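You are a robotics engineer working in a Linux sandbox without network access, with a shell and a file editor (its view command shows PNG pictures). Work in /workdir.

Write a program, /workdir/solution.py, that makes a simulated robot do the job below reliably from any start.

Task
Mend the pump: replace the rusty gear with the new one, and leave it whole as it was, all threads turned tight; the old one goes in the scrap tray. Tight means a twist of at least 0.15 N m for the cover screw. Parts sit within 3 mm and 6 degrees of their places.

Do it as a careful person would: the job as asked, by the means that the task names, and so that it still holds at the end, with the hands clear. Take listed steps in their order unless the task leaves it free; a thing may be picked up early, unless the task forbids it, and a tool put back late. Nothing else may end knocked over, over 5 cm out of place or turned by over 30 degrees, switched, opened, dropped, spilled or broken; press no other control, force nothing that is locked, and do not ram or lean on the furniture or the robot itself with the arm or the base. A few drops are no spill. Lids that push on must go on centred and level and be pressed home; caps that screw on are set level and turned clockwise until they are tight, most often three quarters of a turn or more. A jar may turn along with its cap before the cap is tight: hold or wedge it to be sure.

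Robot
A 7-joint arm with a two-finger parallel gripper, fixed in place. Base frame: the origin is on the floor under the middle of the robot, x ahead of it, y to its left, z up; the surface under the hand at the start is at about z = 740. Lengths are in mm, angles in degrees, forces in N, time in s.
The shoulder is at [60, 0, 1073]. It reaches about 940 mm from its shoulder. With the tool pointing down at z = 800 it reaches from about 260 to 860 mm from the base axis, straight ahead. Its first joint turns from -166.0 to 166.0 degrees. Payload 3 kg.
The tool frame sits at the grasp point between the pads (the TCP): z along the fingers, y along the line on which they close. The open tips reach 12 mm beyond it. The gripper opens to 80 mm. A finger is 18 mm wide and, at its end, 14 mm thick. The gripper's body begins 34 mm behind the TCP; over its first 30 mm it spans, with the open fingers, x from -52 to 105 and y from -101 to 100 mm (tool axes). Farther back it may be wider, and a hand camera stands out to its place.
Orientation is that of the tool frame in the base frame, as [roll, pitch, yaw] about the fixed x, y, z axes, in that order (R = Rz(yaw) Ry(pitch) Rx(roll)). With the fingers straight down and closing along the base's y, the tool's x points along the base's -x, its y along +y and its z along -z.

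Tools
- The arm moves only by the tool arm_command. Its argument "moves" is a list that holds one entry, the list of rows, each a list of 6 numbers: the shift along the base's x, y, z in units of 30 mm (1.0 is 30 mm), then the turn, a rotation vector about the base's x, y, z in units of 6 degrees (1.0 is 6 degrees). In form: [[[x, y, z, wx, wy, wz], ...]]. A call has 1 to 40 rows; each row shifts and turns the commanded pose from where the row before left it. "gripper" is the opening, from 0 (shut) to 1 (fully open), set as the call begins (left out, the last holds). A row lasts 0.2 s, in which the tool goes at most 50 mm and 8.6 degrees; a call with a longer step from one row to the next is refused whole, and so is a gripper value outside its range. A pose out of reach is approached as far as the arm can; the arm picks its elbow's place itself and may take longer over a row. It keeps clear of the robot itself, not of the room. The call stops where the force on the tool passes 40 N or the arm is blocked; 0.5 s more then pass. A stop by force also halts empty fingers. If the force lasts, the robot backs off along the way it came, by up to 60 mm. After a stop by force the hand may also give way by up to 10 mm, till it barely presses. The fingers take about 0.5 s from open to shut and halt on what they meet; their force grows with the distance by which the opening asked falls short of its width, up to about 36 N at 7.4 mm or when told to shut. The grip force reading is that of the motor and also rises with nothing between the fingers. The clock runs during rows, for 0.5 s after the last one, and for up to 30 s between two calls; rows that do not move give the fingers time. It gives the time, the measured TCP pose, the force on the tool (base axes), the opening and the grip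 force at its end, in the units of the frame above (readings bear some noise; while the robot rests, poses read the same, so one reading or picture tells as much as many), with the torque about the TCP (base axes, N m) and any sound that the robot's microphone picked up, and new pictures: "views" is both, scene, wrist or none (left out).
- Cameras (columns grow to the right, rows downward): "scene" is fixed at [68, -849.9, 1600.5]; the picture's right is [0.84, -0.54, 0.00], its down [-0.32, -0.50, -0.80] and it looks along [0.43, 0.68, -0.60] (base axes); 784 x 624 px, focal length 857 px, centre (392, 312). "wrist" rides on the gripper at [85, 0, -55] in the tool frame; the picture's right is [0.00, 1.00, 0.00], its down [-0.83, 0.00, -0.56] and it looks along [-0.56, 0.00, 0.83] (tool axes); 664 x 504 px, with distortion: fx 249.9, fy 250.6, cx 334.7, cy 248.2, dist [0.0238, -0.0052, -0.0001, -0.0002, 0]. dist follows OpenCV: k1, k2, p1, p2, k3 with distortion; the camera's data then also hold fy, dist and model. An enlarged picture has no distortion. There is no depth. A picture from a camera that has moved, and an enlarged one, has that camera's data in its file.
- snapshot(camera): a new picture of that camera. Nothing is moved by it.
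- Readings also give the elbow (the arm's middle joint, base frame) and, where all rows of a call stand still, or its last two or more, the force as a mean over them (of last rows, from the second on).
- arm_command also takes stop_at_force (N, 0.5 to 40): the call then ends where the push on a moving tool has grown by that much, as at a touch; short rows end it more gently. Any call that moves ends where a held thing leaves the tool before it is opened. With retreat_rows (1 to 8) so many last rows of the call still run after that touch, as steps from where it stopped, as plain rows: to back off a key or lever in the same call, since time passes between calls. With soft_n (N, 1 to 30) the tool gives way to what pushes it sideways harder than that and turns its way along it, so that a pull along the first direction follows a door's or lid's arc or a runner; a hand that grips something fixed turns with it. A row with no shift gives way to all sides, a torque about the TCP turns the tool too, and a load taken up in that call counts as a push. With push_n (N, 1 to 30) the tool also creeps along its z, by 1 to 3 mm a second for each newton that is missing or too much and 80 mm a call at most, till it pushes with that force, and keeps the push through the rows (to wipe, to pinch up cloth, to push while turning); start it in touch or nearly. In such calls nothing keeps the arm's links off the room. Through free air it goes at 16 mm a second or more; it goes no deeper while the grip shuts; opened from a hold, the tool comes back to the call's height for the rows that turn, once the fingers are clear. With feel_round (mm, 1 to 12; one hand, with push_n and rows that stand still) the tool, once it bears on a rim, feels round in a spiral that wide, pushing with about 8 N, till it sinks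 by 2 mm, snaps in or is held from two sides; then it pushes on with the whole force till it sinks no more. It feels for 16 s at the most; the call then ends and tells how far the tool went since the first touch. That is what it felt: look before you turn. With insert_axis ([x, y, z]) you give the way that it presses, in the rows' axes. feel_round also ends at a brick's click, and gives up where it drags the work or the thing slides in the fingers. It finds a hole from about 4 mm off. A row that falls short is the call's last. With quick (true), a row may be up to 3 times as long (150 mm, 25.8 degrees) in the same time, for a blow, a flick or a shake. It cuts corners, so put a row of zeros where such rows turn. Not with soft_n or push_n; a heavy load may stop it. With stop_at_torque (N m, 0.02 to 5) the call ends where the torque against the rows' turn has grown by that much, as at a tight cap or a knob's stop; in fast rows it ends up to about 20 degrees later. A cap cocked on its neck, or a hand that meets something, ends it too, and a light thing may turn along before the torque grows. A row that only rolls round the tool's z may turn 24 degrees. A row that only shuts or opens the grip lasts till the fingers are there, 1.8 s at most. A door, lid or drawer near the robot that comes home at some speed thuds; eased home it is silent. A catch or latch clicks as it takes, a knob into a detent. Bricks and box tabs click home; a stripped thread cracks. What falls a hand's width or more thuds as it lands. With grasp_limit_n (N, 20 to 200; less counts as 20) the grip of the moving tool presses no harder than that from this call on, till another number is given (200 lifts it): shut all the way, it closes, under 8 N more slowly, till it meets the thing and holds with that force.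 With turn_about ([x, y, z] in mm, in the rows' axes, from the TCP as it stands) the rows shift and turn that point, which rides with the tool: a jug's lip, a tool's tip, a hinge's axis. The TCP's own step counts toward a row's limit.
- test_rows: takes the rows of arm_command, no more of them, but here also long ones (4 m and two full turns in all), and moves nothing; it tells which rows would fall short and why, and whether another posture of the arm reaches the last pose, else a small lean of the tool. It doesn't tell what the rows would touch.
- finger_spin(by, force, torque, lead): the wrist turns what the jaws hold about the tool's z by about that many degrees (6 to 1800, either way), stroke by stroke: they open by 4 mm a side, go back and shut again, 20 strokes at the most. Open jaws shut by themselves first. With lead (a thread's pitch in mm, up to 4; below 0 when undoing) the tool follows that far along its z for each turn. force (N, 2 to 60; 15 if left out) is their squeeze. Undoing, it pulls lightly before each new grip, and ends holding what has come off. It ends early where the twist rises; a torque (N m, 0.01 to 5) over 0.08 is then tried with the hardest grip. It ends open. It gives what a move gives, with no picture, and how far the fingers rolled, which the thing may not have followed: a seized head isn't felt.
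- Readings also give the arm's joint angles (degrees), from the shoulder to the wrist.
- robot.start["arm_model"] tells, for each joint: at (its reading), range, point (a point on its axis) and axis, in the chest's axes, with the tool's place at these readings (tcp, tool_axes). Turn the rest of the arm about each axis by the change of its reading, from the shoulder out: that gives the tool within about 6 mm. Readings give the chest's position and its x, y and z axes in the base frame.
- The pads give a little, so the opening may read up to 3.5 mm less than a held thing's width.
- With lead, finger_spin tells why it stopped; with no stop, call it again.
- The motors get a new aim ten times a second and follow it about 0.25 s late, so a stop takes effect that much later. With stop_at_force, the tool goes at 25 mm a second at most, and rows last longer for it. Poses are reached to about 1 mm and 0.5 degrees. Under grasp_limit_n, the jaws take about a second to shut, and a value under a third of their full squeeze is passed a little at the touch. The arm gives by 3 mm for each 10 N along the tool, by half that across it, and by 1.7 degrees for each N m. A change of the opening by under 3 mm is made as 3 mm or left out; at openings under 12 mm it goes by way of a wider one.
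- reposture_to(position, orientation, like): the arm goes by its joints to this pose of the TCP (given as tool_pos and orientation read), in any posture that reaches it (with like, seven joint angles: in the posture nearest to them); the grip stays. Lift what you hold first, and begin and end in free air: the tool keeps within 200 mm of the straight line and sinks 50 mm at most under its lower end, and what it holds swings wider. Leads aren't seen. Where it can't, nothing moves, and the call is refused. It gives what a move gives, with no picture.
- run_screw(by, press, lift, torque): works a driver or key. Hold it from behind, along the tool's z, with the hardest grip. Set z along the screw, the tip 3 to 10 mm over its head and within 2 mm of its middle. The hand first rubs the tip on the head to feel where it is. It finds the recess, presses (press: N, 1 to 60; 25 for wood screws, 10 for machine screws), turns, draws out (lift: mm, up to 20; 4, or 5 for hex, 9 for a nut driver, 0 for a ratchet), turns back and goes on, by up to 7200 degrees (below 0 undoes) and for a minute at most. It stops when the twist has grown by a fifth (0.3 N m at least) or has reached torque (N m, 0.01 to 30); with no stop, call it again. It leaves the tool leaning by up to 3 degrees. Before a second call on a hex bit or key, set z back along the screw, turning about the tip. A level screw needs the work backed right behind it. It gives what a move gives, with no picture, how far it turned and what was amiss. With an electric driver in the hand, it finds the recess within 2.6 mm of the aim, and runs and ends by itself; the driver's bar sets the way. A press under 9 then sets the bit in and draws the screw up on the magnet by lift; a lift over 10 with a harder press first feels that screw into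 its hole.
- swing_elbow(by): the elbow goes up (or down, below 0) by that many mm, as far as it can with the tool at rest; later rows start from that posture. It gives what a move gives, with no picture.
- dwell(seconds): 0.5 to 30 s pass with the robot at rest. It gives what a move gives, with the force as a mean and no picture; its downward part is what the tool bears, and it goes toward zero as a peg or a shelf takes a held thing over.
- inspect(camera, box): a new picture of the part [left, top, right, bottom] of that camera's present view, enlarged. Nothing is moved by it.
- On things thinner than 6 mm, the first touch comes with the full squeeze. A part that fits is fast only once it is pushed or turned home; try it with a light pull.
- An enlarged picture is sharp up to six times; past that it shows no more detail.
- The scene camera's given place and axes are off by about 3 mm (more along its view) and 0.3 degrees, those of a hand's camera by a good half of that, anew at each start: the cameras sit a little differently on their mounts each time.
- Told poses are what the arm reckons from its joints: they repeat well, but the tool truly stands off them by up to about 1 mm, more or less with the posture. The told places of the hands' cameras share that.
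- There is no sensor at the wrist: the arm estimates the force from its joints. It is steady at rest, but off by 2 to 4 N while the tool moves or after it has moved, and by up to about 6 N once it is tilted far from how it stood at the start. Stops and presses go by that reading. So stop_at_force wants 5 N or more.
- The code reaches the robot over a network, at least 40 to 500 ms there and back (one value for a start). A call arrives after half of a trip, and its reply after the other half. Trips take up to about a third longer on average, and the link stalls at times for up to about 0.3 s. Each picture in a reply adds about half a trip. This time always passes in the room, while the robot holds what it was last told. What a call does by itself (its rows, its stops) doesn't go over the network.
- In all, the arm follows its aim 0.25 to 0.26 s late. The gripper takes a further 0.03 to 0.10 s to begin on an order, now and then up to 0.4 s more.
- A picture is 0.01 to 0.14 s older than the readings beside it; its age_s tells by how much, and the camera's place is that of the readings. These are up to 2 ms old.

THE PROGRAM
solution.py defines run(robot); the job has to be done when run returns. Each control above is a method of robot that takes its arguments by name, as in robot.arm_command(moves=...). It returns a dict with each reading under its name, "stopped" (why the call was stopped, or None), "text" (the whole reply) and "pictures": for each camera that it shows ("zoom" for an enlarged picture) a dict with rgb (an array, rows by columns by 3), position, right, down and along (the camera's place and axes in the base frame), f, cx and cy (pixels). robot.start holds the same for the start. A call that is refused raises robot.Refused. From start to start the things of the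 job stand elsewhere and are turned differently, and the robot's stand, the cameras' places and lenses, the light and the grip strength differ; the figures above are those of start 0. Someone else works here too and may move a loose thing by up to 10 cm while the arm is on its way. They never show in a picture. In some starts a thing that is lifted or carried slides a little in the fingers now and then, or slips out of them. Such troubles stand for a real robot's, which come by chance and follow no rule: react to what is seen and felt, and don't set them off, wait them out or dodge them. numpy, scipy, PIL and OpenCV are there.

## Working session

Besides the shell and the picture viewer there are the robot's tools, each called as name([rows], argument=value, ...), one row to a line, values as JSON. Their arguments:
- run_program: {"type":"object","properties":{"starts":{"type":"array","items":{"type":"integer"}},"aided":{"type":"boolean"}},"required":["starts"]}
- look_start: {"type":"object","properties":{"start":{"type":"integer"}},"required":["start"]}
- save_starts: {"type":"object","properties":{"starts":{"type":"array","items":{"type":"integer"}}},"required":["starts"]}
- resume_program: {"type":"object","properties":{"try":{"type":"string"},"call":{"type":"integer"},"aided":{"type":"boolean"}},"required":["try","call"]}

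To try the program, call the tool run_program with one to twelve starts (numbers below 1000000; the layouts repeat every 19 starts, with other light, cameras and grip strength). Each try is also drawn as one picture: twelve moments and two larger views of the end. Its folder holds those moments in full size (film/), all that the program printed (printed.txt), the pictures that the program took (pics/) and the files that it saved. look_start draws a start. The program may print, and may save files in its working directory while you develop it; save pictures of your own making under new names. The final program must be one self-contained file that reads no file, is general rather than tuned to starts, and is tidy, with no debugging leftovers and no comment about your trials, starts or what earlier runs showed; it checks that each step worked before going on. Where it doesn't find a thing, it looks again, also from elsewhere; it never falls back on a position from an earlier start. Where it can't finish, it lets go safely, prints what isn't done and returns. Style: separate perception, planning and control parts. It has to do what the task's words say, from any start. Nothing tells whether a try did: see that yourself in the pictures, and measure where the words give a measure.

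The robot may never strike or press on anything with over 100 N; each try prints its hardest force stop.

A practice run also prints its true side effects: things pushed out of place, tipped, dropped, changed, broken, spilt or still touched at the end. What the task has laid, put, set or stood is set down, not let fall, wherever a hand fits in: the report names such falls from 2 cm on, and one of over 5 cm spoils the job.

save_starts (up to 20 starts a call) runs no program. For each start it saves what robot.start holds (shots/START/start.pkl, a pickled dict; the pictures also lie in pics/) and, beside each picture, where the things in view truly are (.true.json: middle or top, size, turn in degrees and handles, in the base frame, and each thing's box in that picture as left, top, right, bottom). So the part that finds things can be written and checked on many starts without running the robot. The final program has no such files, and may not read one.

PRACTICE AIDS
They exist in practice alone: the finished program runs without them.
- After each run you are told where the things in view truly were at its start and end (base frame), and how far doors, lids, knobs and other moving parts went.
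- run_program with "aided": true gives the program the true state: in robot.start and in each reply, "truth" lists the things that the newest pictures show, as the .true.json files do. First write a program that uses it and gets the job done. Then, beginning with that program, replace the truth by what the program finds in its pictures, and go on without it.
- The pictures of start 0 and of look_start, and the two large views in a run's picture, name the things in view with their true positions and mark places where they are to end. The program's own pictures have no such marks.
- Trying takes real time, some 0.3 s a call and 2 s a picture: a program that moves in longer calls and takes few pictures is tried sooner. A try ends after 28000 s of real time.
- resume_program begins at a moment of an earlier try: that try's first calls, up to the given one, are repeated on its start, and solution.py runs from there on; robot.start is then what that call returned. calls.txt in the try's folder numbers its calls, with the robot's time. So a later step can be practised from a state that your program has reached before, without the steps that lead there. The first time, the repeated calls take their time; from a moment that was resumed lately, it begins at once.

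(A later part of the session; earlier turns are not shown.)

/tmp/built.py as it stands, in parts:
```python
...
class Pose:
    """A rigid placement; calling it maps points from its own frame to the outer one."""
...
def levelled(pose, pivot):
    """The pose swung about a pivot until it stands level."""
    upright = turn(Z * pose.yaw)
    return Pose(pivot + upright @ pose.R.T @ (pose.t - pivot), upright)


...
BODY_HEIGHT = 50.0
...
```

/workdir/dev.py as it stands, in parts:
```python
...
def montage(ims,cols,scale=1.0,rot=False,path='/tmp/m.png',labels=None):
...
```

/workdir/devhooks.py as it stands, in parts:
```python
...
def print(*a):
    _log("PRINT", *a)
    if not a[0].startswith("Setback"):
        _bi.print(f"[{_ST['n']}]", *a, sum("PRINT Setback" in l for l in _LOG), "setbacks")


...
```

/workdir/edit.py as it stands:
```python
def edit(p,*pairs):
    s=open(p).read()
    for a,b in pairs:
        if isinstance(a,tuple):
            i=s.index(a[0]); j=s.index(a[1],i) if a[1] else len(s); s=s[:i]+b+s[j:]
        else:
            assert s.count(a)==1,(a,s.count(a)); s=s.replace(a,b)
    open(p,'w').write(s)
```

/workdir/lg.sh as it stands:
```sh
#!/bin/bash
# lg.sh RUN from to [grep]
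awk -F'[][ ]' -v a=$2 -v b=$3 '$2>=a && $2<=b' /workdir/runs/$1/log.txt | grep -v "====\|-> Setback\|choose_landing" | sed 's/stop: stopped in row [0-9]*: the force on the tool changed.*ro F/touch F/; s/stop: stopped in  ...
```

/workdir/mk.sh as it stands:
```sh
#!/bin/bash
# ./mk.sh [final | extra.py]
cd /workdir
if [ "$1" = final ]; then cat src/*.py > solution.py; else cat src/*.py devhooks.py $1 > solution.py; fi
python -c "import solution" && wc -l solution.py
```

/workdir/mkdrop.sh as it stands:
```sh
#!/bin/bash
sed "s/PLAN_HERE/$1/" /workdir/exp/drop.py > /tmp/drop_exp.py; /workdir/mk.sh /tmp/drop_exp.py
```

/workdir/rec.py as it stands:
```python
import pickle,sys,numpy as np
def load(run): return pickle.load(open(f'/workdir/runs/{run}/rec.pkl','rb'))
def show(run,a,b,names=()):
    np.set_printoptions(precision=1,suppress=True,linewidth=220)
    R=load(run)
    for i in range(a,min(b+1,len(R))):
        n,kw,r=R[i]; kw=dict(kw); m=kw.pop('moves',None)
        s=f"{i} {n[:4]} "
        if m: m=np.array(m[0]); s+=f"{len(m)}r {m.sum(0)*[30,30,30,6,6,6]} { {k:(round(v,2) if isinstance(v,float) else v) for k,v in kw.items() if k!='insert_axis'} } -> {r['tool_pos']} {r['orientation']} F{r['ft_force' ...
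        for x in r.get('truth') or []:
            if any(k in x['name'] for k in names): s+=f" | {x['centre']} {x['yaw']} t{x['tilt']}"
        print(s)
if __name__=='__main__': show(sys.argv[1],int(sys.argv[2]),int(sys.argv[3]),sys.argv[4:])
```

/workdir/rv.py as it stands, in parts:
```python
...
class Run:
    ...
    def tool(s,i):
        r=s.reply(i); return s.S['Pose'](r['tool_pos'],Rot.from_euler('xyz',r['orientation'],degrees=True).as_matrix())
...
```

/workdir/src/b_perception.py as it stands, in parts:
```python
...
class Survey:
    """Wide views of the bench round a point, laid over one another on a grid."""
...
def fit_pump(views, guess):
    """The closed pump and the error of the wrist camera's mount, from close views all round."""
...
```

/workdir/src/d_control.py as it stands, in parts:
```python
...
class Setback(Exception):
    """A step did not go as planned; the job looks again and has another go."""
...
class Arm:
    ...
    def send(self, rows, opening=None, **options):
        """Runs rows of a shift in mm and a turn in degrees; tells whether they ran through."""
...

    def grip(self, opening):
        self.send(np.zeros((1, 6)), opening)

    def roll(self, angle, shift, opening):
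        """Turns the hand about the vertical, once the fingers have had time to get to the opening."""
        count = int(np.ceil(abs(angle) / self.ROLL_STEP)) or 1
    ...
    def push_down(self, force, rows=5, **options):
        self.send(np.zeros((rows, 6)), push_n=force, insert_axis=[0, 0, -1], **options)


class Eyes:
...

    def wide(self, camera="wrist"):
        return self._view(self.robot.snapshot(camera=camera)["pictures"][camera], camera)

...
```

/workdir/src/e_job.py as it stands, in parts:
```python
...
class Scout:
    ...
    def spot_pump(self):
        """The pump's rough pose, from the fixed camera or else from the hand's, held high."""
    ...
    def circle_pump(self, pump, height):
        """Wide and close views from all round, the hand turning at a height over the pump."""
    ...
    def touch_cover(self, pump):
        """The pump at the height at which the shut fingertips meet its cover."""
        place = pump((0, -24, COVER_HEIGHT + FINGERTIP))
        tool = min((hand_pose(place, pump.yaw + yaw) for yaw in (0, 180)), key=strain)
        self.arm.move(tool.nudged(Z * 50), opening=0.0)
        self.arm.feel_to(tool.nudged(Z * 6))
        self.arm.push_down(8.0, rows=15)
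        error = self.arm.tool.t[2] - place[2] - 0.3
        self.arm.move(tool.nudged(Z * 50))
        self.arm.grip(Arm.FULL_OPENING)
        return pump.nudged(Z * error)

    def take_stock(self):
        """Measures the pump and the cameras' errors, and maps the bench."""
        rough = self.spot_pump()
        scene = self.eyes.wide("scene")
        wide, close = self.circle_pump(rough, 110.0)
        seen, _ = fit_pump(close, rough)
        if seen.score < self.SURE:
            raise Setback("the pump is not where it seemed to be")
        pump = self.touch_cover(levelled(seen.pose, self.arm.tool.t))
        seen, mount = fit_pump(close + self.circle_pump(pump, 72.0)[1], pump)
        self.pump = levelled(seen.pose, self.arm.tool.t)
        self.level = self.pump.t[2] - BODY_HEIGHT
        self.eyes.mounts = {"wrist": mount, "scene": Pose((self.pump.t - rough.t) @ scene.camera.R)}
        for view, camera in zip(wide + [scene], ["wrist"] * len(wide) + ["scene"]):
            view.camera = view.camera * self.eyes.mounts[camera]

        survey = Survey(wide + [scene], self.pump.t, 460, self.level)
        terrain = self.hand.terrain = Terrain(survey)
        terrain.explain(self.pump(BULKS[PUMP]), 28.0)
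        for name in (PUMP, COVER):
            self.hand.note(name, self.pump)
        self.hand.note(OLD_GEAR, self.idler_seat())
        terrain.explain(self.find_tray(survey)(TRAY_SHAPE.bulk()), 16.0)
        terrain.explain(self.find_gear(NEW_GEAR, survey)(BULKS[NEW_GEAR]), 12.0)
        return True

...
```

run_program(starts=[90,91,92,93,94,95,96,97,98,99,100,108])

```text
start 90: the program ran to its end; ended at 951 s after 419 calls; force stops 0; side effects: none; picture: runs/026_start90/film.png
truly, at the start (base frame, mm): drive gear middle [313.0, 617.0, 795.0], turned -45.0 degrees; new gear middle [384.0, 694.0, 764.0], turned -133.0 degrees; pump cover middle [324.0, 607.0, 800.0], turned -45.0 degrees; cover screw middle [283.0, 621.0, 801.0], turned -45.0 degrees; cover screw middle [310.0, 648.0, 801.0], turned -45.0 degrees; cover screw middle [338.0, 566.0, 801.0], turned -45.0 degrees; cover screw middle [365.0, 593.0, 801.0], turned -45.0 degrees; pump scrap top [465.0, 366.0, 744.0], turned -45.0 degrees; scrap tray middle [465.0, 366.0, 752.0], turned -45.0 degrees; leaflet middle [557.0, 727.0, 873.0], turned -48.0 degrees
truly, at the end (base frame, mm): drive gear middle [313.0, 617.0, 795.0], turned -45.0 degrees; pump cover middle [324.0, 607.0, 800.0], turned -44.0 degrees; cover screw middle [283.0, 621.0, 801.0], turned 56.0 degrees; cover screw middle [310.0, 648.0, 801.0], turned 47.0 degrees; cover screw middle [338.0, 566.0, 801.0], turned -149.0 degrees; cover screw middle [365.0, 593.0, 801.0], turned -142.0 degrees; rusty gear middle [466.0, 366.0, 768.0], turned -30.0 degrees; pump scrap top [465.0, 366.0, 744.0], turned -45.0 degrees; leaflet middle [557.0, 727.0, 873.0], turned -48.0 degrees; scrap tray middle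 [465.0, 366.0, 752.0], turned -45.0 degrees
[419] The pump is mended. 0 setbacks

start 91: the program ran to its end; ended at 1026 s after 407 calls; force stops 0; side effects: none; picture: runs/026_start91/film.png
truly, at the start (base frame, mm): drive gear middle [608.0, 65.0, 795.0], turned -90.0 degrees; new gear middle [738.0, -167.0, 764.0], turned -43.0 degrees; pump cover middle [608.0, 50.0, 800.0], turned -90.0 degrees; cover screw middle [589.0, 89.0, 801.0], turned -90.0 degrees; cover screw middle [627.0, 89.0, 801.0], turned -90.0 degrees; cover screw middle [589.0, 11.0, 801.0], turned -90.0 degrees; cover screw middle [627.0, 11.0, 801.0], turned -90.0 degrees; pump scrap top [538.0, -220.0, 744.0], turned -90.0 degrees; scrap tray middle [538.0, -220.0, 752.0], turned -90.0 degrees
truly, at the end (base frame, mm): drive gear middle [608.0, 65.0, 795.0], turned -92.0 degrees; pump cover middle [608.0, 50.0, 800.0], turned -90.0 degrees; cover screw middle [589.0, 89.0, 801.0], turned 72.0 degrees; cover screw middle [627.0, 89.0, 801.0], turned -2.0 degrees; cover screw middle [589.0, 11.0, 801.0], turned -52.0 degrees; cover screw middle [627.0, 11.0, 801.0], turned -69.0 degrees; rusty gear middle [539.0, -221.0, 768.0], turned -76.0 degrees; pump scrap top [538.0, -220.0, 744.0], turned -90.0 degrees; leaflet middle [916.0, -49.0, 873.0], turned -93.0 degrees; scrap tray middle [538.0, -220.0, 752.0], turned -90.0 degrees; yellow hex key middle [558.0, 410.0, 805.0], turned -90.0 degrees; die spring middle [803.0, 310.0, 765.0], turned -84.0 degrees
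[407] The pump is mended. 0 setbacks

start 92: the program ran to its end; ended at 1001 s after 414 calls; force stops 1, the hardest at 40 N; side effects: none; picture: runs/026_start92/film.png
truly, at the start (base frame, mm): drive gear middle [455.0, 476.0, 795.0], turned -45.0 degrees; new gear middle [585.0, 352.0, 764.0], turned 176.0 degrees; pump cover middle [465.0, 465.0, 800.0], turned -45.0 degrees; cover screw middle [424.0, 479.0, 801.0], turned -45.0 degrees; cover screw middle [451.0, 506.0, 801.0], turned -45.0 degrees; cover screw middle [479.0, 424.0, 801.0], turned -45.0 degrees; cover screw middle [506.0, 451.0, 801.0], turned -45.0 degrees; pump scrap top [607.0, 225.0, 744.0], turned -45.0 degrees; yellow hex key middle [175.0, 684.0, 805.0], turned -45.0 degrees
truly, at the end (base frame, mm): drive gear middle [455.0, 476.0, 795.0], turned -44.0 degrees; pump cover middle [465.0, 465.0, 800.0], turned -45.0 degrees; cover screw middle [424.0, 479.0, 801.0], turned 36.0 degrees; cover screw middle [451.0, 506.0, 801.0], turned 32.0 degrees; cover screw middle [479.0, 424.0, 801.0], turned -135.0 degrees; cover screw middle [506.0, 451.0, 801.0], turned -130.0 degrees; rusty gear middle [609.0, 223.0, 768.0], turned -30.0 degrees; pump scrap top [607.0, 225.0, 744.0], turned -45.0 degrees; leaflet middle [742.0, 619.0, 873.0], turned -49.0 degrees; scrap tray middle [607.0, 225.0, 752.0], turned -45.0 degrees; yellow hex key middle [175.0, 684.0, 805.0], turned -45.0 degrees
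[414] The pump is mended. 0 setbacks

start 93: the program ran to its end; ended at 902 s after 404 calls; force stops 1, the hardest at 40 N; side effects: none; picture: runs/026_start93/film.png
truly, at the start (base frame, mm): drive gear middle [419.0, 441.0, 795.0], turned -45.0 degrees; new gear middle [337.0, 453.0, 764.0], turned 50.0 degrees; pump cover middle [430.0, 430.0, 800.0], turned -45.0 degrees; cover screw middle [389.0, 444.0, 801.0], turned -45.0 degrees; cover screw middle [416.0, 471.0, 801.0], turned -45.0 degrees; cover screw middle [444.0, 389.0, 801.0], turned -45.0 degrees; cover screw middle [471.0, 416.0, 801.0], turned -45.0 degrees; pump scrap top [499.0, 279.0, 744.0], turned 102.0 degrees; yellow hex key middle [140.0, 649.0, 805.0], turned -45.0 degrees; scrap tray middle [499.0, 279.0, 752.0], turned 102.0 degrees
truly, at the end (base frame, mm): drive gear middle [419.0, 441.0, 795.0], turned -42.0 degrees; pump cover middle [429.0, 430.0, 800.0], turned -45.0 degrees; cover screw middle [389.0, 444.0, 801.0], turned 53.0 degrees; cover screw middle [416.0, 471.0, 801.0], turned 33.0 degrees; cover screw middle [444.0, 389.0, 801.0], turned -57.0 degrees; cover screw middle [471.0, 416.0, 801.0], turned -41.0 degrees; rusty gear middle [501.0, 278.0, 768.0], turned -62.0 degrees; pump scrap top [499.0, 279.0, 744.0], turned 102.0 degrees; scrap tray middle [499.0, 279.0, 752.0], turned 102.0 degrees; leaflet middle [731.0, 576.0, 873.0], turned -41.0 degrees; die spring middle [384.0, 752.0, 765.0], turned -39.0 degrees
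[404] The pump is mended. 0 setbacks

start 94: the program ran to its end; ended at 940 s after 416 calls; force stops 0; side effects: none; picture: runs/026_start94/film.png
truly, at the start (base frame, mm): drive gear middle [419.0, 653.0, 795.0], turned -45.0 degrees; new gear middle [408.0, 534.0, 764.0], turned 38.0 degrees; pump cover middle [430.0, 642.0, 800.0], turned -45.0 degrees; cover screw middle [389.0, 656.0, 801.0], turned -45.0 degrees; cover screw middle [416.0, 683.0, 801.0], turned -45.0 degrees; cover screw middle [444.0, 601.0, 801.0], turned -45.0 degrees; cover screw middle [471.0, 628.0, 801.0], turned -45.0 degrees; pump scrap top [520.0, 502.0, 744.0], turned 134.0 degrees; scrap tray middle [520.0, 502.0, 752.0], turned 134.0 degrees
truly, at the end (base frame, mm): drive gear middle [419.0, 653.0, 795.0], turned -45.0 degrees; pump cover middle [429.0, 642.0, 800.0], turned -45.0 degrees; cover screw middle [389.0, 656.0, 801.0], turned 53.0 degrees; cover screw middle [416.0, 683.0, 801.0], turned 39.0 degrees; cover screw middle [444.0, 601.0, 801.0], turned -150.0 degrees; cover screw middle [471.0, 628.0, 801.0], turned -145.0 degrees; rusty gear middle [522.0, 503.0, 768.0], turned -32.0 degrees; pump scrap top [520.0, 502.0, 744.0], turned 134.0 degrees; scrap tray middle [520.0, 502.0, 752.0], turned 134.0 degrees; leaflet middle [642.0, 850.0, 873.0], turned -61.0 degrees; yellow hex key middle [140.0, 861.0, 805.0], turned -45.0 degrees; die spring middle [384.0, 964.0, 765.0], turned -39.0 degrees
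[416] The pump is mended. 0 setbacks

start 95: the program ran to its end; ended at 951 s after 401 calls; force stops 0; side effects: none; picture: runs/026_start95/film.png
truly, at the start (base frame, mm): drive gear middle [608.0, 65.0, 795.0], turned -90.0 degrees; new gear middle [559.0, -94.0, 764.0], turned 97.0 degrees; pump cover middle [608.0, 50.0, 800.0], turned -90.0 degrees; cover screw middle [589.0, 89.0, 801.0], turned -90.0 degrees; cover screw middle [627.0, 89.0, 801.0], turned -90.0 degrees; cover screw middle [589.0, 11.0, 801.0], turned -90.0 degrees; cover screw middle [627.0, 11.0, 801.0], turned -90.0 degrees; pump scrap top [538.0, -220.0, 744.0], turned -90.0 degrees; scrap tray middle [538.0, -220.0, 752.0], turned -90.0 degrees
truly, at the end (base frame, mm): drive gear middle [608.0, 65.0, 795.0], turned -88.0 degrees; pump cover middle [608.0, 50.0, 800.0], turned -90.0 degrees; cover screw middle [589.0, 89.0, 801.0], turned 2.0 degrees; cover screw middle [627.0, 89.0, 801.0], turned 0.0 degrees; cover screw middle [589.0, 11.0, 801.0], turned -77.0 degrees; cover screw middle [627.0, 11.0, 801.0], turned -49.0 degrees; rusty gear middle [539.0, -221.0, 768.0], turned -74.0 degrees; pump scrap top [538.0, -220.0, 744.0], turned -90.0 degrees; scrap tray middle [538.0, -220.0, 752.0], turned -90.0 degrees; leaflet middle [945.0, -8.0, 873.0], turned -93.0 degrees; die spring middle [803.0, 310.0, 765.0], turned -84.0 degrees
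[401] The pump is mended. 0 setbacks

start 96: the program ran to its end; ended at 1065 s after 464 calls; force stops 0; side effects: none; picture: runs/026_start96/film.png
truly, at the start (base frame, mm): drive gear middle [349.0, 582.0, 795.0], turned -45.0 degrees; new gear middle [378.0, 445.0, 764.0], turned -81.0 degrees; pump cover middle [359.0, 571.0, 800.0], turned -45.0 degrees; cover screw middle [318.0, 585.0, 801.0], turned -45.0 degrees; cover screw middle [345.0, 612.0, 801.0], turned -45.0 degrees; cover screw middle [373.0, 530.0, 801.0], turned -45.0 degrees; cover screw middle [400.0, 557.0, 801.0], turned -45.0 degrees; pump scrap top [501.0, 331.0, 744.0], turned -45.0 degrees; scrap tray middle [501.0, 331.0, 752.0], turned -45.0 degrees
truly, at the end (base frame, mm): drive gear middle [348.0, 582.0, 795.0], turned -44.0 degrees; pump cover middle [359.0, 571.0, 800.0], turned -45.0 degrees; cover screw middle [318.0, 585.0, 801.0], turned 115.0 degrees; cover screw middle [345.0, 612.0, 801.0], turned 28.0 degrees; cover screw middle [373.0, 530.0, 801.0], turned -47.0 degrees; cover screw middle [400.0, 557.0, 801.0], turned -164.0 degrees; rusty gear middle [500.0, 330.0, 768.0], turned -31.0 degrees; pump scrap top [501.0, 331.0, 744.0], turned -45.0 degrees; leaflet middle [637.0, 739.0, 873.0], turned -40.0 degrees; scrap tray middle [501.0, 331.0, 752.0], turned -45.0 degrees
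[464] The pump is mended. 1 setbacks

start 97: the program ran to its end; ended at 949 s after 414 calls; force stops 0; side effects: none; picture: runs/026_start97/film.png
truly, at the start (base frame, mm): drive gear middle [419.0, 582.0, 795.0], turned -45.0 degrees; new gear middle [483.0, 670.0, 764.0], turned -92.0 degrees; pump cover middle [430.0, 571.0, 800.0], turned -45.0 degrees; cover screw middle [389.0, 585.0, 801.0], turned -45.0 degrees; cover screw middle [416.0, 612.0, 801.0], turned -45.0 degrees; cover screw middle [444.0, 530.0, 801.0], turned -45.0 degrees; cover screw middle [471.0, 557.0, 801.0], turned -45.0 degrees; pump scrap top [461.0, 426.0, 744.0], turned -145.0 degrees; scrap tray middle [461.0, 426.0, 752.0], turned -145.0 degrees
truly, at the end (base frame, mm): drive gear middle [419.0, 582.0, 795.0], turned -43.0 degrees; pump cover middle [430.0, 572.0, 800.0], turned -45.0 degrees; cover screw middle [389.0, 585.0, 801.0], turned 60.0 degrees; cover screw middle [416.0, 612.0, 801.0], turned 42.0 degrees; cover screw middle [444.0, 530.0, 801.0], turned -180.0 degrees; cover screw middle [471.0, 557.0, 801.0], turned -60.0 degrees; rusty gear middle [463.0, 426.0, 768.0], turned -32.0 degrees; pump scrap top [461.0, 426.0, 744.0], turned -145.0 degrees; scrap tray middle [461.0, 426.0, 752.0], turned -145.0 degrees; leaflet middle [698.0, 747.0, 873.0], turned -39.0 degrees
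[414] The pump is mended. 0 setbacks

start 98: the program ran to its end; ended at 956 s after 405 calls; force stops 0; side effects: none; picture: runs/026_start98/film.png
truly, at the start (base frame, mm): drive gear middle [419.0, 441.0, 795.0], turned -45.0 degrees; new gear middle [539.0, 429.0, 764.0], turned 62.0 degrees; pump cover middle [430.0, 430.0, 800.0], turned -45.0 degrees; cover screw middle [389.0, 444.0, 801.0], turned -45.0 degrees; cover screw middle [416.0, 471.0, 801.0], turned -45.0 degrees; cover screw middle [444.0, 389.0, 801.0], turned -45.0 degrees; cover screw middle [471.0, 416.0, 801.0], turned -45.0 degrees; pump scrap top [529.0, 280.0, 744.0], turned -133.0 degrees; scrap tray middle [529.0, 280.0, 752.0], turned -133.0 degrees; leaflet middle [632.0, 548.0, 873.0], turned -46.0 degrees
truly, at the end (base frame, mm): drive gear middle [419.0, 440.0, 795.0], turned -46.0 degrees; pump cover middle [430.0, 430.0, 800.0], turned -45.0 degrees; cover screw middle [389.0, 444.0, 801.0], turned 46.0 degrees; cover screw middle [416.0, 471.0, 801.0], turned 45.0 degrees; cover screw middle [444.0, 389.0, 801.0], turned -53.0 degrees; cover screw middle [471.0, 416.0, 801.0], turned -57.0 degrees; rusty gear middle [529.0, 279.0, 768.0], turned -30.0 degrees; pump scrap top [529.0, 280.0, 744.0], turned -133.0 degrees; leaflet middle [632.0, 548.0, 873.0], turned -46.0 degrees; scrap tray middle [529.0, 280.0, 752.0], turned -133.0 degrees; yellow hex key middle [140.0, 649.0, 805.0], turned -45.0 degrees; die spring middle [384.0, 752.0, 765.0], turned -39.0 degrees
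[405] The pump is mended. 0 setbacks

start 99: the program ran to its end; ended at 1015 s after 417 calls; force stops 0; side effects: none; picture: runs/026_start99/film.png
truly, at the start (base frame, mm): drive gear middle [419.0, 653.0, 795.0], turned -45.0 degrees; new gear middle [394.0, 568.0, 764.0], turned -4.0 degrees; pump cover middle [430.0, 642.0, 800.0], turned -45.0 degrees; cover screw middle [389.0, 656.0, 801.0], turned -45.0 degrees; cover screw middle [416.0, 683.0, 801.0], turned -45.0 degrees; cover screw middle [444.0, 601.0, 801.0], turned -45.0 degrees; cover screw middle [471.0, 628.0, 801.0], turned -45.0 degrees; pump scrap top [550.0, 491.0, 744.0], turned 150.0 degrees
truly, at the end (base frame, mm): drive gear middle [419.0, 653.0, 795.0], turned -43.0 degrees; pump cover middle [430.0, 642.0, 800.0], turned -45.0 degrees; cover screw middle [389.0, 656.0, 801.0], turned 43.0 degrees; cover screw middle [416.0, 683.0, 801.0], turned 39.0 degrees; cover screw middle [444.0, 601.0, 801.0], turned -138.0 degrees; cover screw middle [471.0, 628.0, 801.0], turned -161.0 degrees; rusty gear middle [552.0, 492.0, 768.0], turned -30.0 degrees; pump scrap top [550.0, 491.0, 744.0], turned 150.0 degrees; scrap tray middle [550.0, 491.0, 752.0], turned 150.0 degrees; leaflet middle [687.0, 784.0, 873.0], turned -31.0 degrees
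[417] The pump is mended. 0 setbacks

start 100: the program ran to its end; ended at 1103 s after 409 calls; force stops 2, the hardest at 40 N; side effects: none; picture: runs/026_start100/film.png
truly, at the start (base frame, mm): drive gear middle [419.0, 511.0, 795.0], turned -45.0 degrees; new gear middle [576.0, 521.0, 764.0], turned 10.0 degrees; pump cover middle [430.0, 501.0, 800.0], turned -45.0 degrees; cover screw middle [389.0, 515.0, 801.0], turned -45.0 degrees; cover screw middle [416.0, 542.0, 801.0], turned -45.0 degrees; cover screw middle [444.0, 460.0, 801.0], turned -45.0 degrees; cover screw middle [471.0, 486.0, 801.0], turned -45.0 degrees; pump scrap top [533.0, 355.0, 744.0], turned -134.0 degrees; yellow hex key middle [140.0, 720.0, 805.0], turned -45.0 degrees
truly, at the end (base frame, mm): drive gear middle [419.0, 512.0, 795.0], turned -45.0 degrees; pump cover middle [430.0, 501.0, 800.0], turned -45.0 degrees; cover screw middle [389.0, 515.0, 801.0], turned 43.0 degrees; cover screw middle [416.0, 542.0, 801.0], turned 39.0 degrees; cover screw middle [444.0, 460.0, 801.0], turned -59.0 degrees; cover screw middle [471.0, 486.0, 801.0], turned -125.0 degrees; rusty gear middle [536.0, 356.0, 768.0], turned -30.0 degrees; pump scrap top [533.0, 355.0, 744.0], turned -134.0 degrees; scrap tray middle [533.0, 355.0, 752.0], turned -134.0 degrees; leaflet middle [729.0, 649.0, 873.0], turned -57.0 degrees; yellow hex key middle [140.0, 720.0, 805.0], turned -45.0 degrees; die spring middle [384.0, 822.0, 765.0], turned -39.0 degrees
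[409] The pump is mended. 0 setbacks

start 108: the program ran to its end; ended at 918 s after 411 calls; force stops 3, the hardest at 40 N; side effects: none; picture: runs/026_start108/film.png
truly, at the start (base frame, mm): drive gear middle [278.0, 511.0, 795.0], turned -45.0 degrees; new gear middle [455.0, 481.0, 764.0], turned 171.0 degrees; pump cover middle [288.0, 501.0, 800.0], turned -45.0 degrees; cover screw middle [247.0, 515.0, 801.0], turned -45.0 degrees; cover screw middle [274.0, 542.0, 801.0], turned -45.0 degrees; cover screw middle [303.0, 460.0, 801.0], turned -45.0 degrees; cover screw middle [330.0, 486.0, 801.0], turned -45.0 degrees; pump scrap top [430.0, 260.0, 744.0], turned -45.0 degrees; yellow hex key middle [-1.0, 720.0, 805.0], turned -45.0 degrees
truly, at the end (base frame, mm): drive gear middle [278.0, 511.0, 795.0], turned -45.0 degrees; pump cover middle [289.0, 500.0, 800.0], turned -45.0 degrees; cover screw middle [247.0, 515.0, 801.0], turned 44.0 degrees; cover screw middle [274.0, 542.0, 801.0], turned 38.0 degrees; cover screw middle [303.0, 460.0, 801.0], turned -131.0 degrees; cover screw middle [330.0, 486.0, 801.0], turned -143.0 degrees; rusty gear middle [429.0, 261.0, 768.0], turned -30.0 degrees; pump scrap top [431.0, 261.0, 744.0], turned -45.0 degrees; leaflet middle [556.0, 662.0, 873.0], turned -29.0 degrees; scrap tray middle [431.0, 261.0, 752.0], turned -45.0 degrees; die spring middle [243.0, 822.0, 765.0], turned -39.0 degrees
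[411] The pump is mended. 0 setbacks
```

```bash
cd /workdir; ./lg.sh 026_start96 150 330 "" 150 | head -70; grep -h "limit at" runs/026*/log.txt | cut -c1-30; grep -h fit_heads runs/026*/log.txt | tail -36 | awk 'NR%3==0' | cut -c1-80
```

```text
[151] tug 2.2 
[153] turn_screw 3 1 undone 1540 
[157] take cover P[ 0.1 0. 15.6] yaw 90.0 tilt 0.1 width 58 gap 57.9 cost 0.0 
[158] lift True z 858.9 
[160] fit_held 0.71 moved [-0.1 0.2 -0.4] turned [-0.3 -0. -0.3] 
[162] touch F [1.3, -0.7, -1.5] gap 57.9
[170] fit_cover 0.81 P[-102.7 84.4 -50.2] yaw -0.2 tilt 0.8 
[170] find_cover 
[176] fit_idler 0.73 P[ -0. -15.1 -10.4] yaw 15.0 tilt 0.7 
[176] find_gear rusty gear 
[180] take rusty gear P[ -0.2 -15.3 13.6] yaw 90.0 tilt 0.7 width 12 gap 11.4 cost 0.0 
[181] lift True z 841.2 
[183] find_tray 0.68 P[ -67.6 -268.4 -50. ] yaw 92.2 tilt 0.0 
[185] fit_held 0.39 moved [ 0.2 0.4 -0.6] turned [-0.1 -0.1 -0.2] 
[187] touch F [0.9, -2.3, 1.5] gap 11.4
[195] fit_resting_gear 0.64 P[ -71.2 -270.4 -24.9] yaw -15.6 tilt 0.3 
[195] find_gear rusty gear 
[196] find_tray 0.88 P[ -70.4 -269.7 -50. ] yaw 90.0 tilt 0.0 
[202] fit_resting_gear 0.51 P[ -75.9 -102.2 -29. ] yaw -6.1 tilt 0.1 
[202] find_gear new gear 
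[206] take new gear P[ -75.9 -102.1 -5. ] yaw 103.8 tilt 0.1 width 12 gap 11.4 cost 0.0 
[207] lift True z 792.6 
[208] stop: stopped in row 7: the held thing left the tool; the commanded pose is now the measured one F [0.5, -0.6, 2.2] gap 0.0
[208] PRINT Setback: the new gear slipped out of the fingers.
[216] fit_resting_gear 0.18 P[-53.3 -56.7 -34.4] yaw -164.0 tilt 113.5 
[216] fit_propped_gear 0.17 P[-29.5 -58.2 -38.7] yaw 34.7 tilt 71.5 
[231] fit_resting_gear 0.53 P[-78.7 -67.8 -33. ] yaw -169.1 tilt 90.3 
[231] find_gear new gear 
[236] take new gear P[-78.7 -67.8 -31. ] yaw -0.9 tilt 22.1 width 35 gap 33.9 cost 1.5 
[237] lift True z 767.6 
[239] fit_held 0.41 moved [ 0.3 -0.3 0.4] turned [-0.3 0.2 0.3] 
[241] touch F [1.0, 0.8, 0.2] gap 33.9
[249] fit_resting_gear 0.52 P[-90.2 -72.9 -31.2] yaw -117.6 tilt 44.8 
[249] find_gear new gear 
[254] take new gear P[-106.1 -82.3 -12.6] yaw 30.7 tilt 22.8 width 12 gap 11.4 cost 4.4 
[255] lift True z 786.8 
[257] fit_held 0.22 moved [-0.3 -0.8 -0.1] turned [ 0.2 -0.4 0.2] 
[260] sank F [-1.1, -0.4, 2.6] gap 11.4
[260] push_down P[ 0.4 -15.2 16.8] yaw -46.2 tilt 22.4 
[268] fit_idler 0.76 P[ 0.2 -15.3 -10.7] yaw 13.6 tilt 1.3 
[268] find_gear new gear 
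[274] fit_cover 0.80 P[-102.8 84.6 -50.3] yaw -0.3 tilt 0.7 
[274] find_cover 
[278] take cover P[-102.7 84.6 -34.3] yaw 89.7 tilt 0.7 width 58 gap 57.9 cost 0.0 
[279] lift True z 768.6 
[281] fit_held 0.61 moved [-0.3 -0.3 0.1] turned [ 0.1 -0. -0. ] 
[286] sank F [1.9, -1.2, -2.0] gap 57.9
[286] push_down P[ 0.1 -0.1 15. ] yaw 89.6 tilt 0.1 
[294] fit_cover 0.80 P[-0.3 0.2 -0.3] yaw -0.1 tilt 0.3 
[294] find_cover 
[300] fit_cover 0.82 P[-0.4 0.3 -0.1] yaw -0.2 tilt 0.3 
[300] find_cover 
[300] fit_heads 5.2/0.85 5.2/0.82 5.0/0.83 5.0/0.83 
[318] turn_screw 0 -1 undone 1450 
[371 1000s]   stop: stopped in
[376 1009s]   stop: stopped in
[18 31s]   stop: stopped in ro
[289 622s]   stop: stopped in 
[376 837s]   stop: stopped in 
[47 100s]   stop: stopped in r
[172 376s]   stop: stopped in 
[408 1099s] fit_heads 0.2/0.87 0.1/0.88 0.1/0.88 0.3/0.90 
[410 914s] fit_heads 0.0/0.87 -0.2/0.87 -0.1/0.86 0.2/0.89 
[418 947s] fit_heads 0.3/0.88 0.1/0.87 -0.0/0.85 0.2/0.89 
[406 1022s] fit_heads 0.0/0.86 0.1/0.84 -0.1/0.84 -0.1/0.87 
[413 996s] fit_heads 0.1/0.87 0.0/0.86 -0.1/0.84 0.1/0.87 
[403 898s] fit_heads 0.3/0.87 -0.1/0.86 -0.2/0.86 0.1/0.87 
[415 936s] fit_heads 0.0/0.86 0.1/0.85 -0.1/0.88 0.0/0.90 
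[400 947s] fit_heads 0.1/0.80 -0.0/0.85 -0.1/0.83 0.1/0.85 
[463 1062s] fit_heads 0.2/0.87 0.0/0.86 -0.1/0.86 0.1/0.89 
[413 945s] fit_heads 0.2/0.88 -0.1/0.85 -0.2/0.86 0.2/0.90 
[404 952s] fit_heads -0.0/0.83 -0.0/0.84 -0.1/0.87 0.0/0.87 
[416 1011s] fit_heads 0.0/0.88 0.1/0.84 0.1/0.87 0.0/0.88 
```

View /workdir/runs/026_start96/film.png

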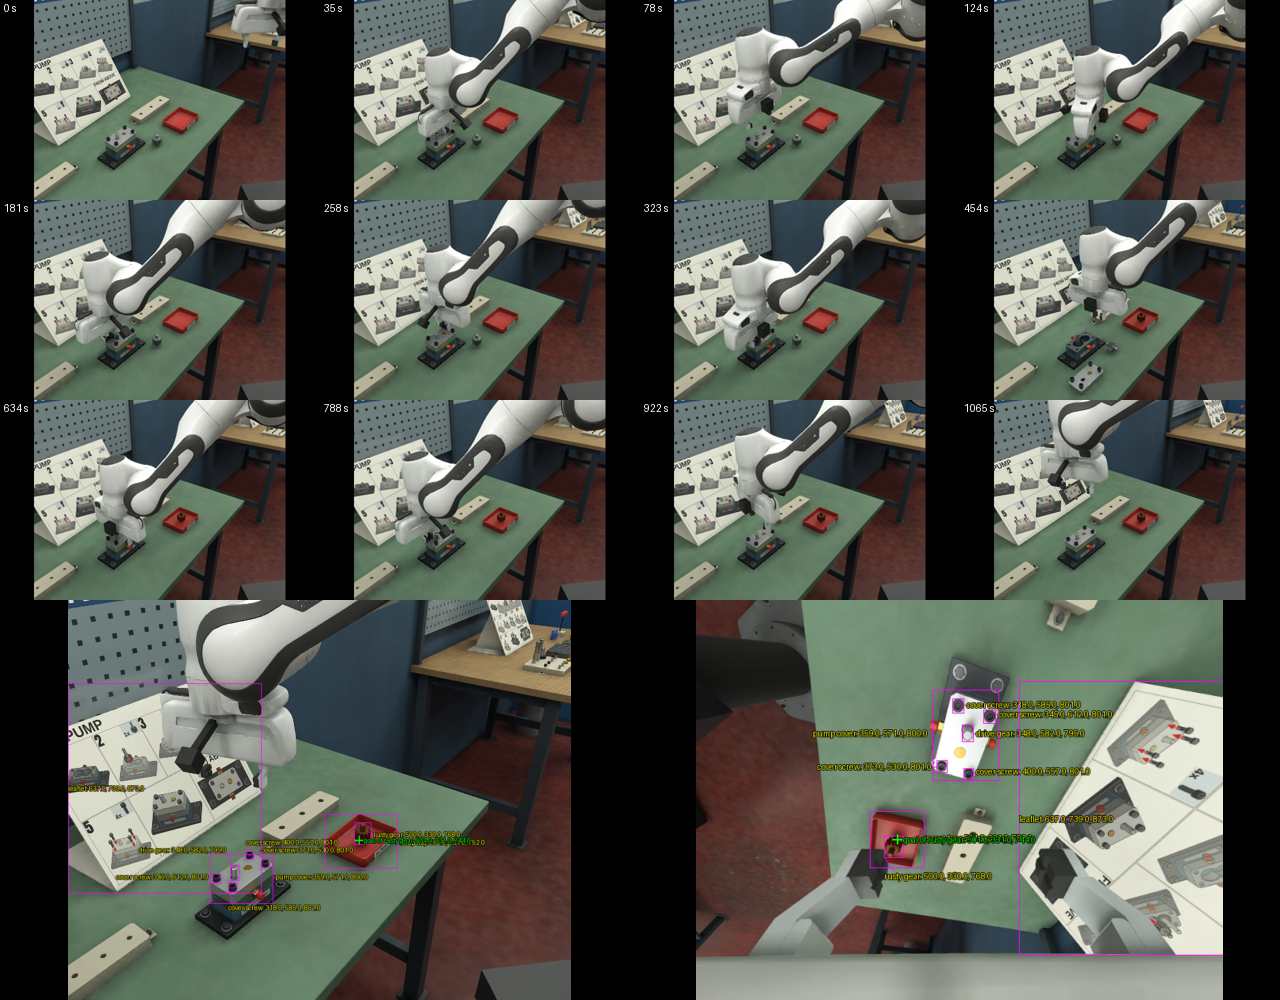

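```bash
cd /workdir; grep "limit at" runs/026*/log.txt | cut -c1-45; python rec.py 026_start108 15 20 | cut -c1-230; for s in 108:289 108:376 100:371 100:376 92:47 93:172; do echo $s; python rec.py 026_start${s%:*} $((${s#*:}-1)) ${s#*:} | cut -c1-230; done; ls pics | head -30
```

```text
runs/026_start100/log.txt:[371 1000s]   stop:
runs/026_start100/log.txt:[376 1009s]   stop:
runs/026_start108/log.txt:[18 31s]   stop: st
runs/026_start108/log.txt:[289 622s]   stop: 
runs/026_start108/log.txt:[376 837s]   stop: 
runs/026_start92/log.txt:[47 100s]   stop: st
runs/026_start93/log.txt:[172 376s]   stop: s
15 insp 
16 arm_ 29r [  22.2  -17.4  -27.8    0.2   -0.2 -200.8] {'gripper': 0.0} -> [304.8, 486.0, 873.2] [-180.0, 0.2, -134.7] F[0.0, 1.8, 0.6] gap 0.0 
17 arm_ 13r [  0.6  -1.2 -45.2  -0.1   0.1  -0.2] {'stop_at_force': 9.0} -> [306.0, 484.8, 827.2] [180.0, 0.1, -135.1] F[0.5, -0.3, 2.5] gap 0.0 
18 arm_ 15r [0. 0. 0. 0. 0. 0.] {'push_n': 8.0} -> [306.4, 484.7, 823.0] [180.0, 0.2, -135.1] F[-0.3, 0.9, 1.8] gap 0.0 stopped in row 5: the force on the tool passed its
19 arm_ 6r [-1.   0.1 49.  -0.1  0.1  0.2] {} -> [305.6, 485.2, 872.0] [180.0, 0.2, -135.1] F[0.1, 0.3, -0.2] gap 0.0 
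20 arm_ 1r [0. 0. 0. 0. 0. 0.] {'gripper': 1.0} -> [304.8, 485.0, 872.1] [179.9, -0.3, -135.1] F[-0.3, 1.8, -0.9] gap 80.0 
108:289
288 arm_ 7r [  0.    0.    0.8   0.    0.  110. ] {'gripper': 0.23} -> [274.0, 542.6, 825.5] [179.7, -0.1, -27.5] F[-0.7, 1.6, 0.4] gap 17.6 
289 arm_ 7r [   0.     0.    -0.4    0.     0.  -110. ] {'gripper': 0.0} -> [274.0, 541.7, 825.7] [179.9, -0.2, -27.8] F[-0.2, 0.5, -0.4] gap 11.8 stopped in row 1: the force on the tool passed its
108:376
375 arm_ 7r [  0.    0.   -0.2   0.    0.  110.3] {'gripper': 0.23} -> [274.6, 542.2, 825.0] [179.8, 0.1, -28.3] F[0.9, 2.5, 1.6] gap 18.0 
376 arm_ 7r [   0.     0.    -0.4    0.     0.  -110. ] {'gripper': 0.0} -> [274.0, 541.7, 825.1] [179.8, 0.1, -28.4] F[0.2, 1.5, 1.6] gap 12.0 stopped in row 1: the force on the tool passed its
100:371
370 arm_ 7r [  0.    0.    1.3   0.    0.  110. ] {'gripper': 0.23} -> [415.7, 543.4, 825.6] [180.0, 0.1, -28.0] F[0.5, 0.1, -2.2] gap 18.0 
371 arm_ 7r [   0.     0.    -0.4    0.     0.  -110. ] {'gripper': 0.0} -> [415.4, 541.9, 825.3] [-180.0, 0.2, -28.6] F[-0.1, -0.4, -2.5] gap 11.9 stopped in row 1: the force on the tool passed its
100:376
375 arm_ 7r [  0.    0.   -0.    0.    0.  109.7] {'gripper': 0.23} -> [415.9, 543.2, 825.3] [180.0, -0.1, -28.3] F[1.5, -0.7, -1.8] gap 18.0 
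376 arm_ 7r [   0.     0.    -0.4    0.     0.  -110. ] {'gripper': 0.0} -> [414.6, 542.4, 825.6] [179.9, -0.1, -28.6] F[1.0, -1.4, -1.4] gap 11.9 stopped in row 1: the force on the tool passed its
92:47
46 arm_ 9r [  0.   -1.4 -25.6  -0.    0.2  -0.1] {'stop_at_force': 9.0} -> [480.4, 425.0, 824.2] [179.8, 0.1, 125.4] F[-1.2, -1.4, 0.4] gap 18.0 
47 arm_ 15r [  0.   0.   1.   0.   0. 290.] {'gripper': 0.0} -> [479.3, 424.2, 824.7] [179.8, 0.1, 125.3] F[-2.0, -2.0, 1.1] gap 11.9 stopped in row 1: the force on the tool passed its
93:172
171 arm_ 14r [  0.1  -0.4 -51.2   0.1   0.4  -0. ] {'stop_at_force': 9.0} -> [442.7, 419.7, 803.8] [179.8, 1.0, -21.1] F[-0.9, -1.2, -0.6] gap 26.3 
172 arm_ 1r [0. 0. 0. 0. 0. 0.] {'gripper': 0.0} -> [442.6, 418.8, 803.9] [179.8, 0.9, -21.1] F[-0.9, -2.2, -0.1] gap 11.6 stopped in row 1: the force on the tool passed its
```

```bash
cd /workdir; cat > /tmp/e.py <<'E'
from edit import edit
edit('src/d_control.py',
('''    def grip(self, opening):
        self.send(np.zeros((1, 6)), opening)
''','''    def grip(self, opening):
        """Sets the fingers; should a stop by force halt them, they are told once more."""
        if not self.send(np.zeros((1, 6)), opening):
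            self.send(np.zeros((1, 6)), opening)
'''),
('''        self.send(np.zeros((rows, 6)), push_n=force''','''        return self.send(np.zeros((rows, 6)), push_n=force'''))
edit('src/e_job.py',
('''        self.arm.push_down(8.0, rows=15)
''','''        if not any(self.arm.push_down(8.0, rows=15) for _ in range(3)):
            raise Setback("the fingertips do not come to rest on the cover")
'''),
(('    def take_stock(self):','        survey = Survey(wide + [scene]'),'''    def measure_pump(self, views, guess):
        seen, mount = fit_pump(views, guess)
        if seen.score < self.SURE:
            raise Setback("the pump is not where it seemed to be")
        return levelled(seen.pose, self.arm.tool.t), mount

    def take_stock(self):
        """Measures the pump and the cameras' errors, and maps the bench."""
        rough = self.spot_pump()
        scene = self.eyes.wide("scene")
        wide, close = self.circle_pump(rough, 110.0)
        pump = self.touch_cover(self.measure_pump(close, rough)[0])
        self.pump, mount = self.measure_pump(close + self.circle_pump(pump, 72.0)[1], pump)
        self.level = self.pump.t[2] - BODY_HEIGHT
        self.eyes.correct("wrist", mount, wide)
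        self.eyes.correct("scene", Pose((self.pump.t - rough.t) @ scene.camera.R), [scene])

'''))
edit('src/d_control.py',
('''    def wide(self, camera="wrist"):''','''    def correct(self, camera, error, views):
        """Allows for a camera's error in the given views and in all later ones."""
        self.mounts[camera] = self.mounts[camera] * error
        for view in views:
            view.camera = view.camera * error

    def wide(self, camera="wrist"):'''))
E
python /tmp/e.py; ./mk.sh; cat > /tmp/a.py <<'E'
import cv2,numpy as np,glob
f=sorted(glob.glob('/workdir/runs/026_start96/film/*'))
print(f[:3]); im=cv2.imread(f[0]); print(im.shape)
E
python /tmp/a.py; ls runs/026_start96/pics | head -16
```

```text
1702 solution.py
['/workdir/runs/026_start96/film/00_0s.png', '/workdir/runs/026_start96/film/01_35s.png', '/workdir/runs/026_start96/film/02_78s.png']
(400, 640, 3)
000_scene.json
000_scene.png
000_wrist.json
000_wrist.png
001_wrist.json
001_wrist.png
002_scene.json
002_scene.png
003_scene.json
003_scene.png
006_wrist.json
006_wrist.png
007_zoom.json
007_zoom.png
009_wrist.json
009_wrist.png
```

```bash
cd /workdir; cat > /tmp/a.py <<'E'
import cv2,numpy as np,glob,json,dev
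best=[]
for f in glob.glob('/workdir/runs/026_start*/pics/0*_wrist.png'):
    if int(f.split('/')[-1][:3])>16: continue
    im=cv2.imread(f); best.append(((im.min(2)>150).mean(),f))
best.sort(reverse=True); print(best[:4])
im=cv2.imread('/workdir/runs/026_start96/film/00_0s.png')[40:330,0:260,::-1]
ims=[cv2.resize(im,None,fx=2.5,fy=2.5,interpolation=cv2.INTER_CUBIC)]+[cv2.imread(f)[::-1,::-1,::-1] for _,f in best[:1]]
dev.montage(ims,2)
E
python /tmp/a.py
```

```text
[(np.float64(0.2118892235609103), '/workdir/runs/026_start99/pics/013_wrist.png'), (np.float64(0.18171495505832855), '/workdir/runs/026_start96/pics/013_wrist.png'), (np.float64(0.18128167431631287), '/workdir/runs/026_start99/pics/006_wrist.png'), (np.float64(0.1778184165232358), '/workdir/runs/026_start98/pics/012_wrist.png')]
```

View /tmp/m.png

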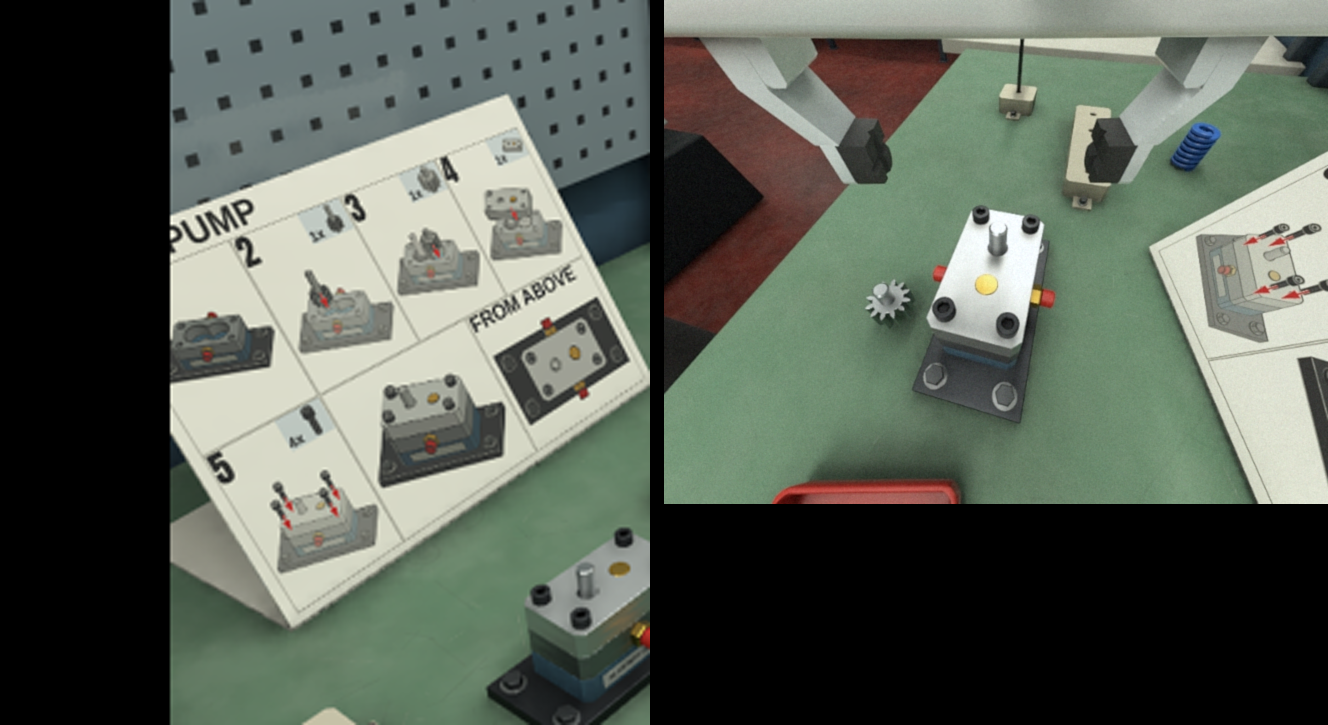

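```bash
cd /workdir; ./mkdrop.sh "{COVER: (1, 230, 1), OLD_GEAR: (1, 55)}"
```

```text
1754 solution.py
```

run_program(starts=[83,86,87], aided=true)

```text
start 83: the program ran to its end; ended at 820 s after 328 calls; force stops 0; side effects: none; picture: runs/027_start83/film.png
truly, at the start (base frame, mm): drive gear middle [455.0, 547.0, 795.0], turned -45.0 degrees; new gear middle [631.0, 531.0, 764.0], turned 10.0 degrees; pump cover middle [465.0, 536.0, 800.0], turned -45.0 degrees; cover screw middle [424.0, 550.0, 801.0], turned -45.0 degrees; cover screw middle [451.0, 577.0, 801.0], turned -45.0 degrees; cover screw middle [479.0, 495.0, 801.0], turned -45.0 degrees; cover screw middle [506.0, 522.0, 801.0], turned -45.0 degrees; pump scrap top [569.0, 382.0, 744.0], turned 115.0 degrees; yellow hex key middle [175.0, 755.0, 805.0], turned -45.0 degrees; scrap tray middle [569.0, 382.0, 752.0], turned 115.0 degrees
truly, at the end (base frame, mm): drive gear middle [454.0, 547.0, 795.0], turned -45.0 degrees; new gear middle [631.0, 531.0, 764.0], turned 10.0 degrees; pump cover middle [334.0, 467.0, 754.0], turned -112.0 degrees; cover screw middle [332.0, 536.0, 745.0], turned 91.0 degrees; cover screw middle [294.0, 520.0, 745.0], turned -101.0 degrees; cover screw middle [338.0, 424.0, 757.0], turned -47.0 degrees; cover screw middle [303.0, 437.0, 757.0], turned -144.0 degrees; rusty gear middle [476.0, 525.0, 782.0], turned -30.0 degrees; pump scrap top [569.0, 382.0, 744.0], turned 115.0 degrees; scrap tray middle [569.0, 382.0, 752.0], turned 115.0 degrees; leaflet middle [686.0, 767.0, 873.0], turned -47.0 degrees; yellow hex key middle [175.0, 755.0, 805.0], turned -45.0 degrees; die spring middle [419.0, 858.0, 765.0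], turned -39.0 degrees
[328] Not done: taking the cover off; putting the rusty gear in the scrap tray; fitting the new gear; putting the cover on; tightening the screws 3 setbacks

start 86: the program ran to its end; ended at 690 s after 298 calls; force stops 0; side effects: pump screw on the floor; picture: runs/027_start86/film.png
truly, at the start (base frame, mm): drive gear middle [384.0, 617.0, 795.0], turned -45.0 degrees; new gear middle [331.0, 520.0, 764.0], turned -131.0 degrees; pump cover middle [395.0, 607.0, 800.0], turned -45.0 degrees; cover screw middle [354.0, 621.0, 801.0], turned -45.0 degrees; cover screw middle [380.0, 648.0, 801.0], turned -45.0 degrees; cover screw middle [409.0, 566.0, 801.0], turned -45.0 degrees; cover screw middle [436.0, 593.0, 801.0], turned -45.0 degrees; pump scrap top [529.0, 443.0, 744.0], turned -137.0 degrees; scrap tray middle [529.0, 443.0, 752.0], turned -137.0 degrees
truly, at the end (base frame, mm): drive gear middle [384.0, 617.0, 795.0], turned -45.0 degrees; new gear middle [291.0, 487.0, 757.0], turned -4.0 degrees; pump cover middle [296.0, 573.0, 769.0], turned -25.0 degrees; cover screw middle [255.0, 577.0, 748.0], turned -113.0 degrees; cover screw middle [232.0, 497.0, 745.0], turned -14.0 degrees; cover screw middle [282.0, 530.0, 745.0], turned -166.0 degrees; rusty gear middle [405.0, 596.0, 782.0], turned -30.0 degrees; pump scrap top [529.0, 443.0, 744.0], turned -137.0 degrees; yellow hex key middle [105.0, 826.0, 805.0], turned -45.0 degrees; die spring middle [349.0, 928.0, 765.0], turned -39.0 degrees; leaflet middle [607.0, 790.0, 873.0], turned -61.0 degrees
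[298] Not done: taking the cover off; putting the rusty gear in the scrap tray; fitting the new gear; putting the cover on; tightening the screws 3 setbacks

start 87: the program ran to its end; ended at 767 s after 303 calls; force stops 0; side effects: none; picture: runs/027_start87/film.png
truly, at the start (base frame, mm): drive gear middle [278.0, 582.0, 795.0], turned -45.0 degrees; new gear middle [351.0, 655.0, 764.0], turned -37.0 degrees; pump cover middle [288.0, 571.0, 800.0], turned -45.0 degrees; cover screw middle [247.0, 585.0, 801.0], turned -45.0 degrees; cover screw middle [274.0, 612.0, 801.0], turned -45.0 degrees; cover screw middle [303.0, 530.0, 801.0], turned -45.0 degrees; cover screw middle [330.0, 557.0, 801.0], turned -45.0 degrees; pump scrap top [386.0, 410.0, 744.0], turned 176.0 degrees; scrap tray middle [386.0, 410.0, 752.0], turned 176.0 degrees
truly, at the end (base frame, mm): drive gear middle [278.0, 582.0, 795.0], turned -42.0 degrees; pump cover middle [289.0, 571.0, 800.0], turned -44.0 degrees; cover screw middle [247.0, 585.0, 806.0], turned 21.0 degrees; cover screw middle [274.0, 612.0, 806.0], turned 51.0 degrees; cover screw middle [303.0, 530.0, 806.0], turned -131.0 degrees; cover screw middle [330.0, 557.0, 806.0], turned -132.0 degrees; rusty gear middle [385.0, 411.0, 768.0], turned -31.0 degrees; pump scrap top [386.0, 410.0, 744.0], turned 176.0 degrees; scrap tray middle [386.0, 410.0, 752.0], turned 176.0 degrees; leaflet middle [581.0, 700.0, 873.0], turned -39.0 degrees; yellow hex key middle [-1.0, 791.0, 805.0], turned -45.0 degrees; die spring middle [243.0, 893.0, 765.0], turned -39.0 degrees
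[303] The pump is mended. 2 setbacks
```

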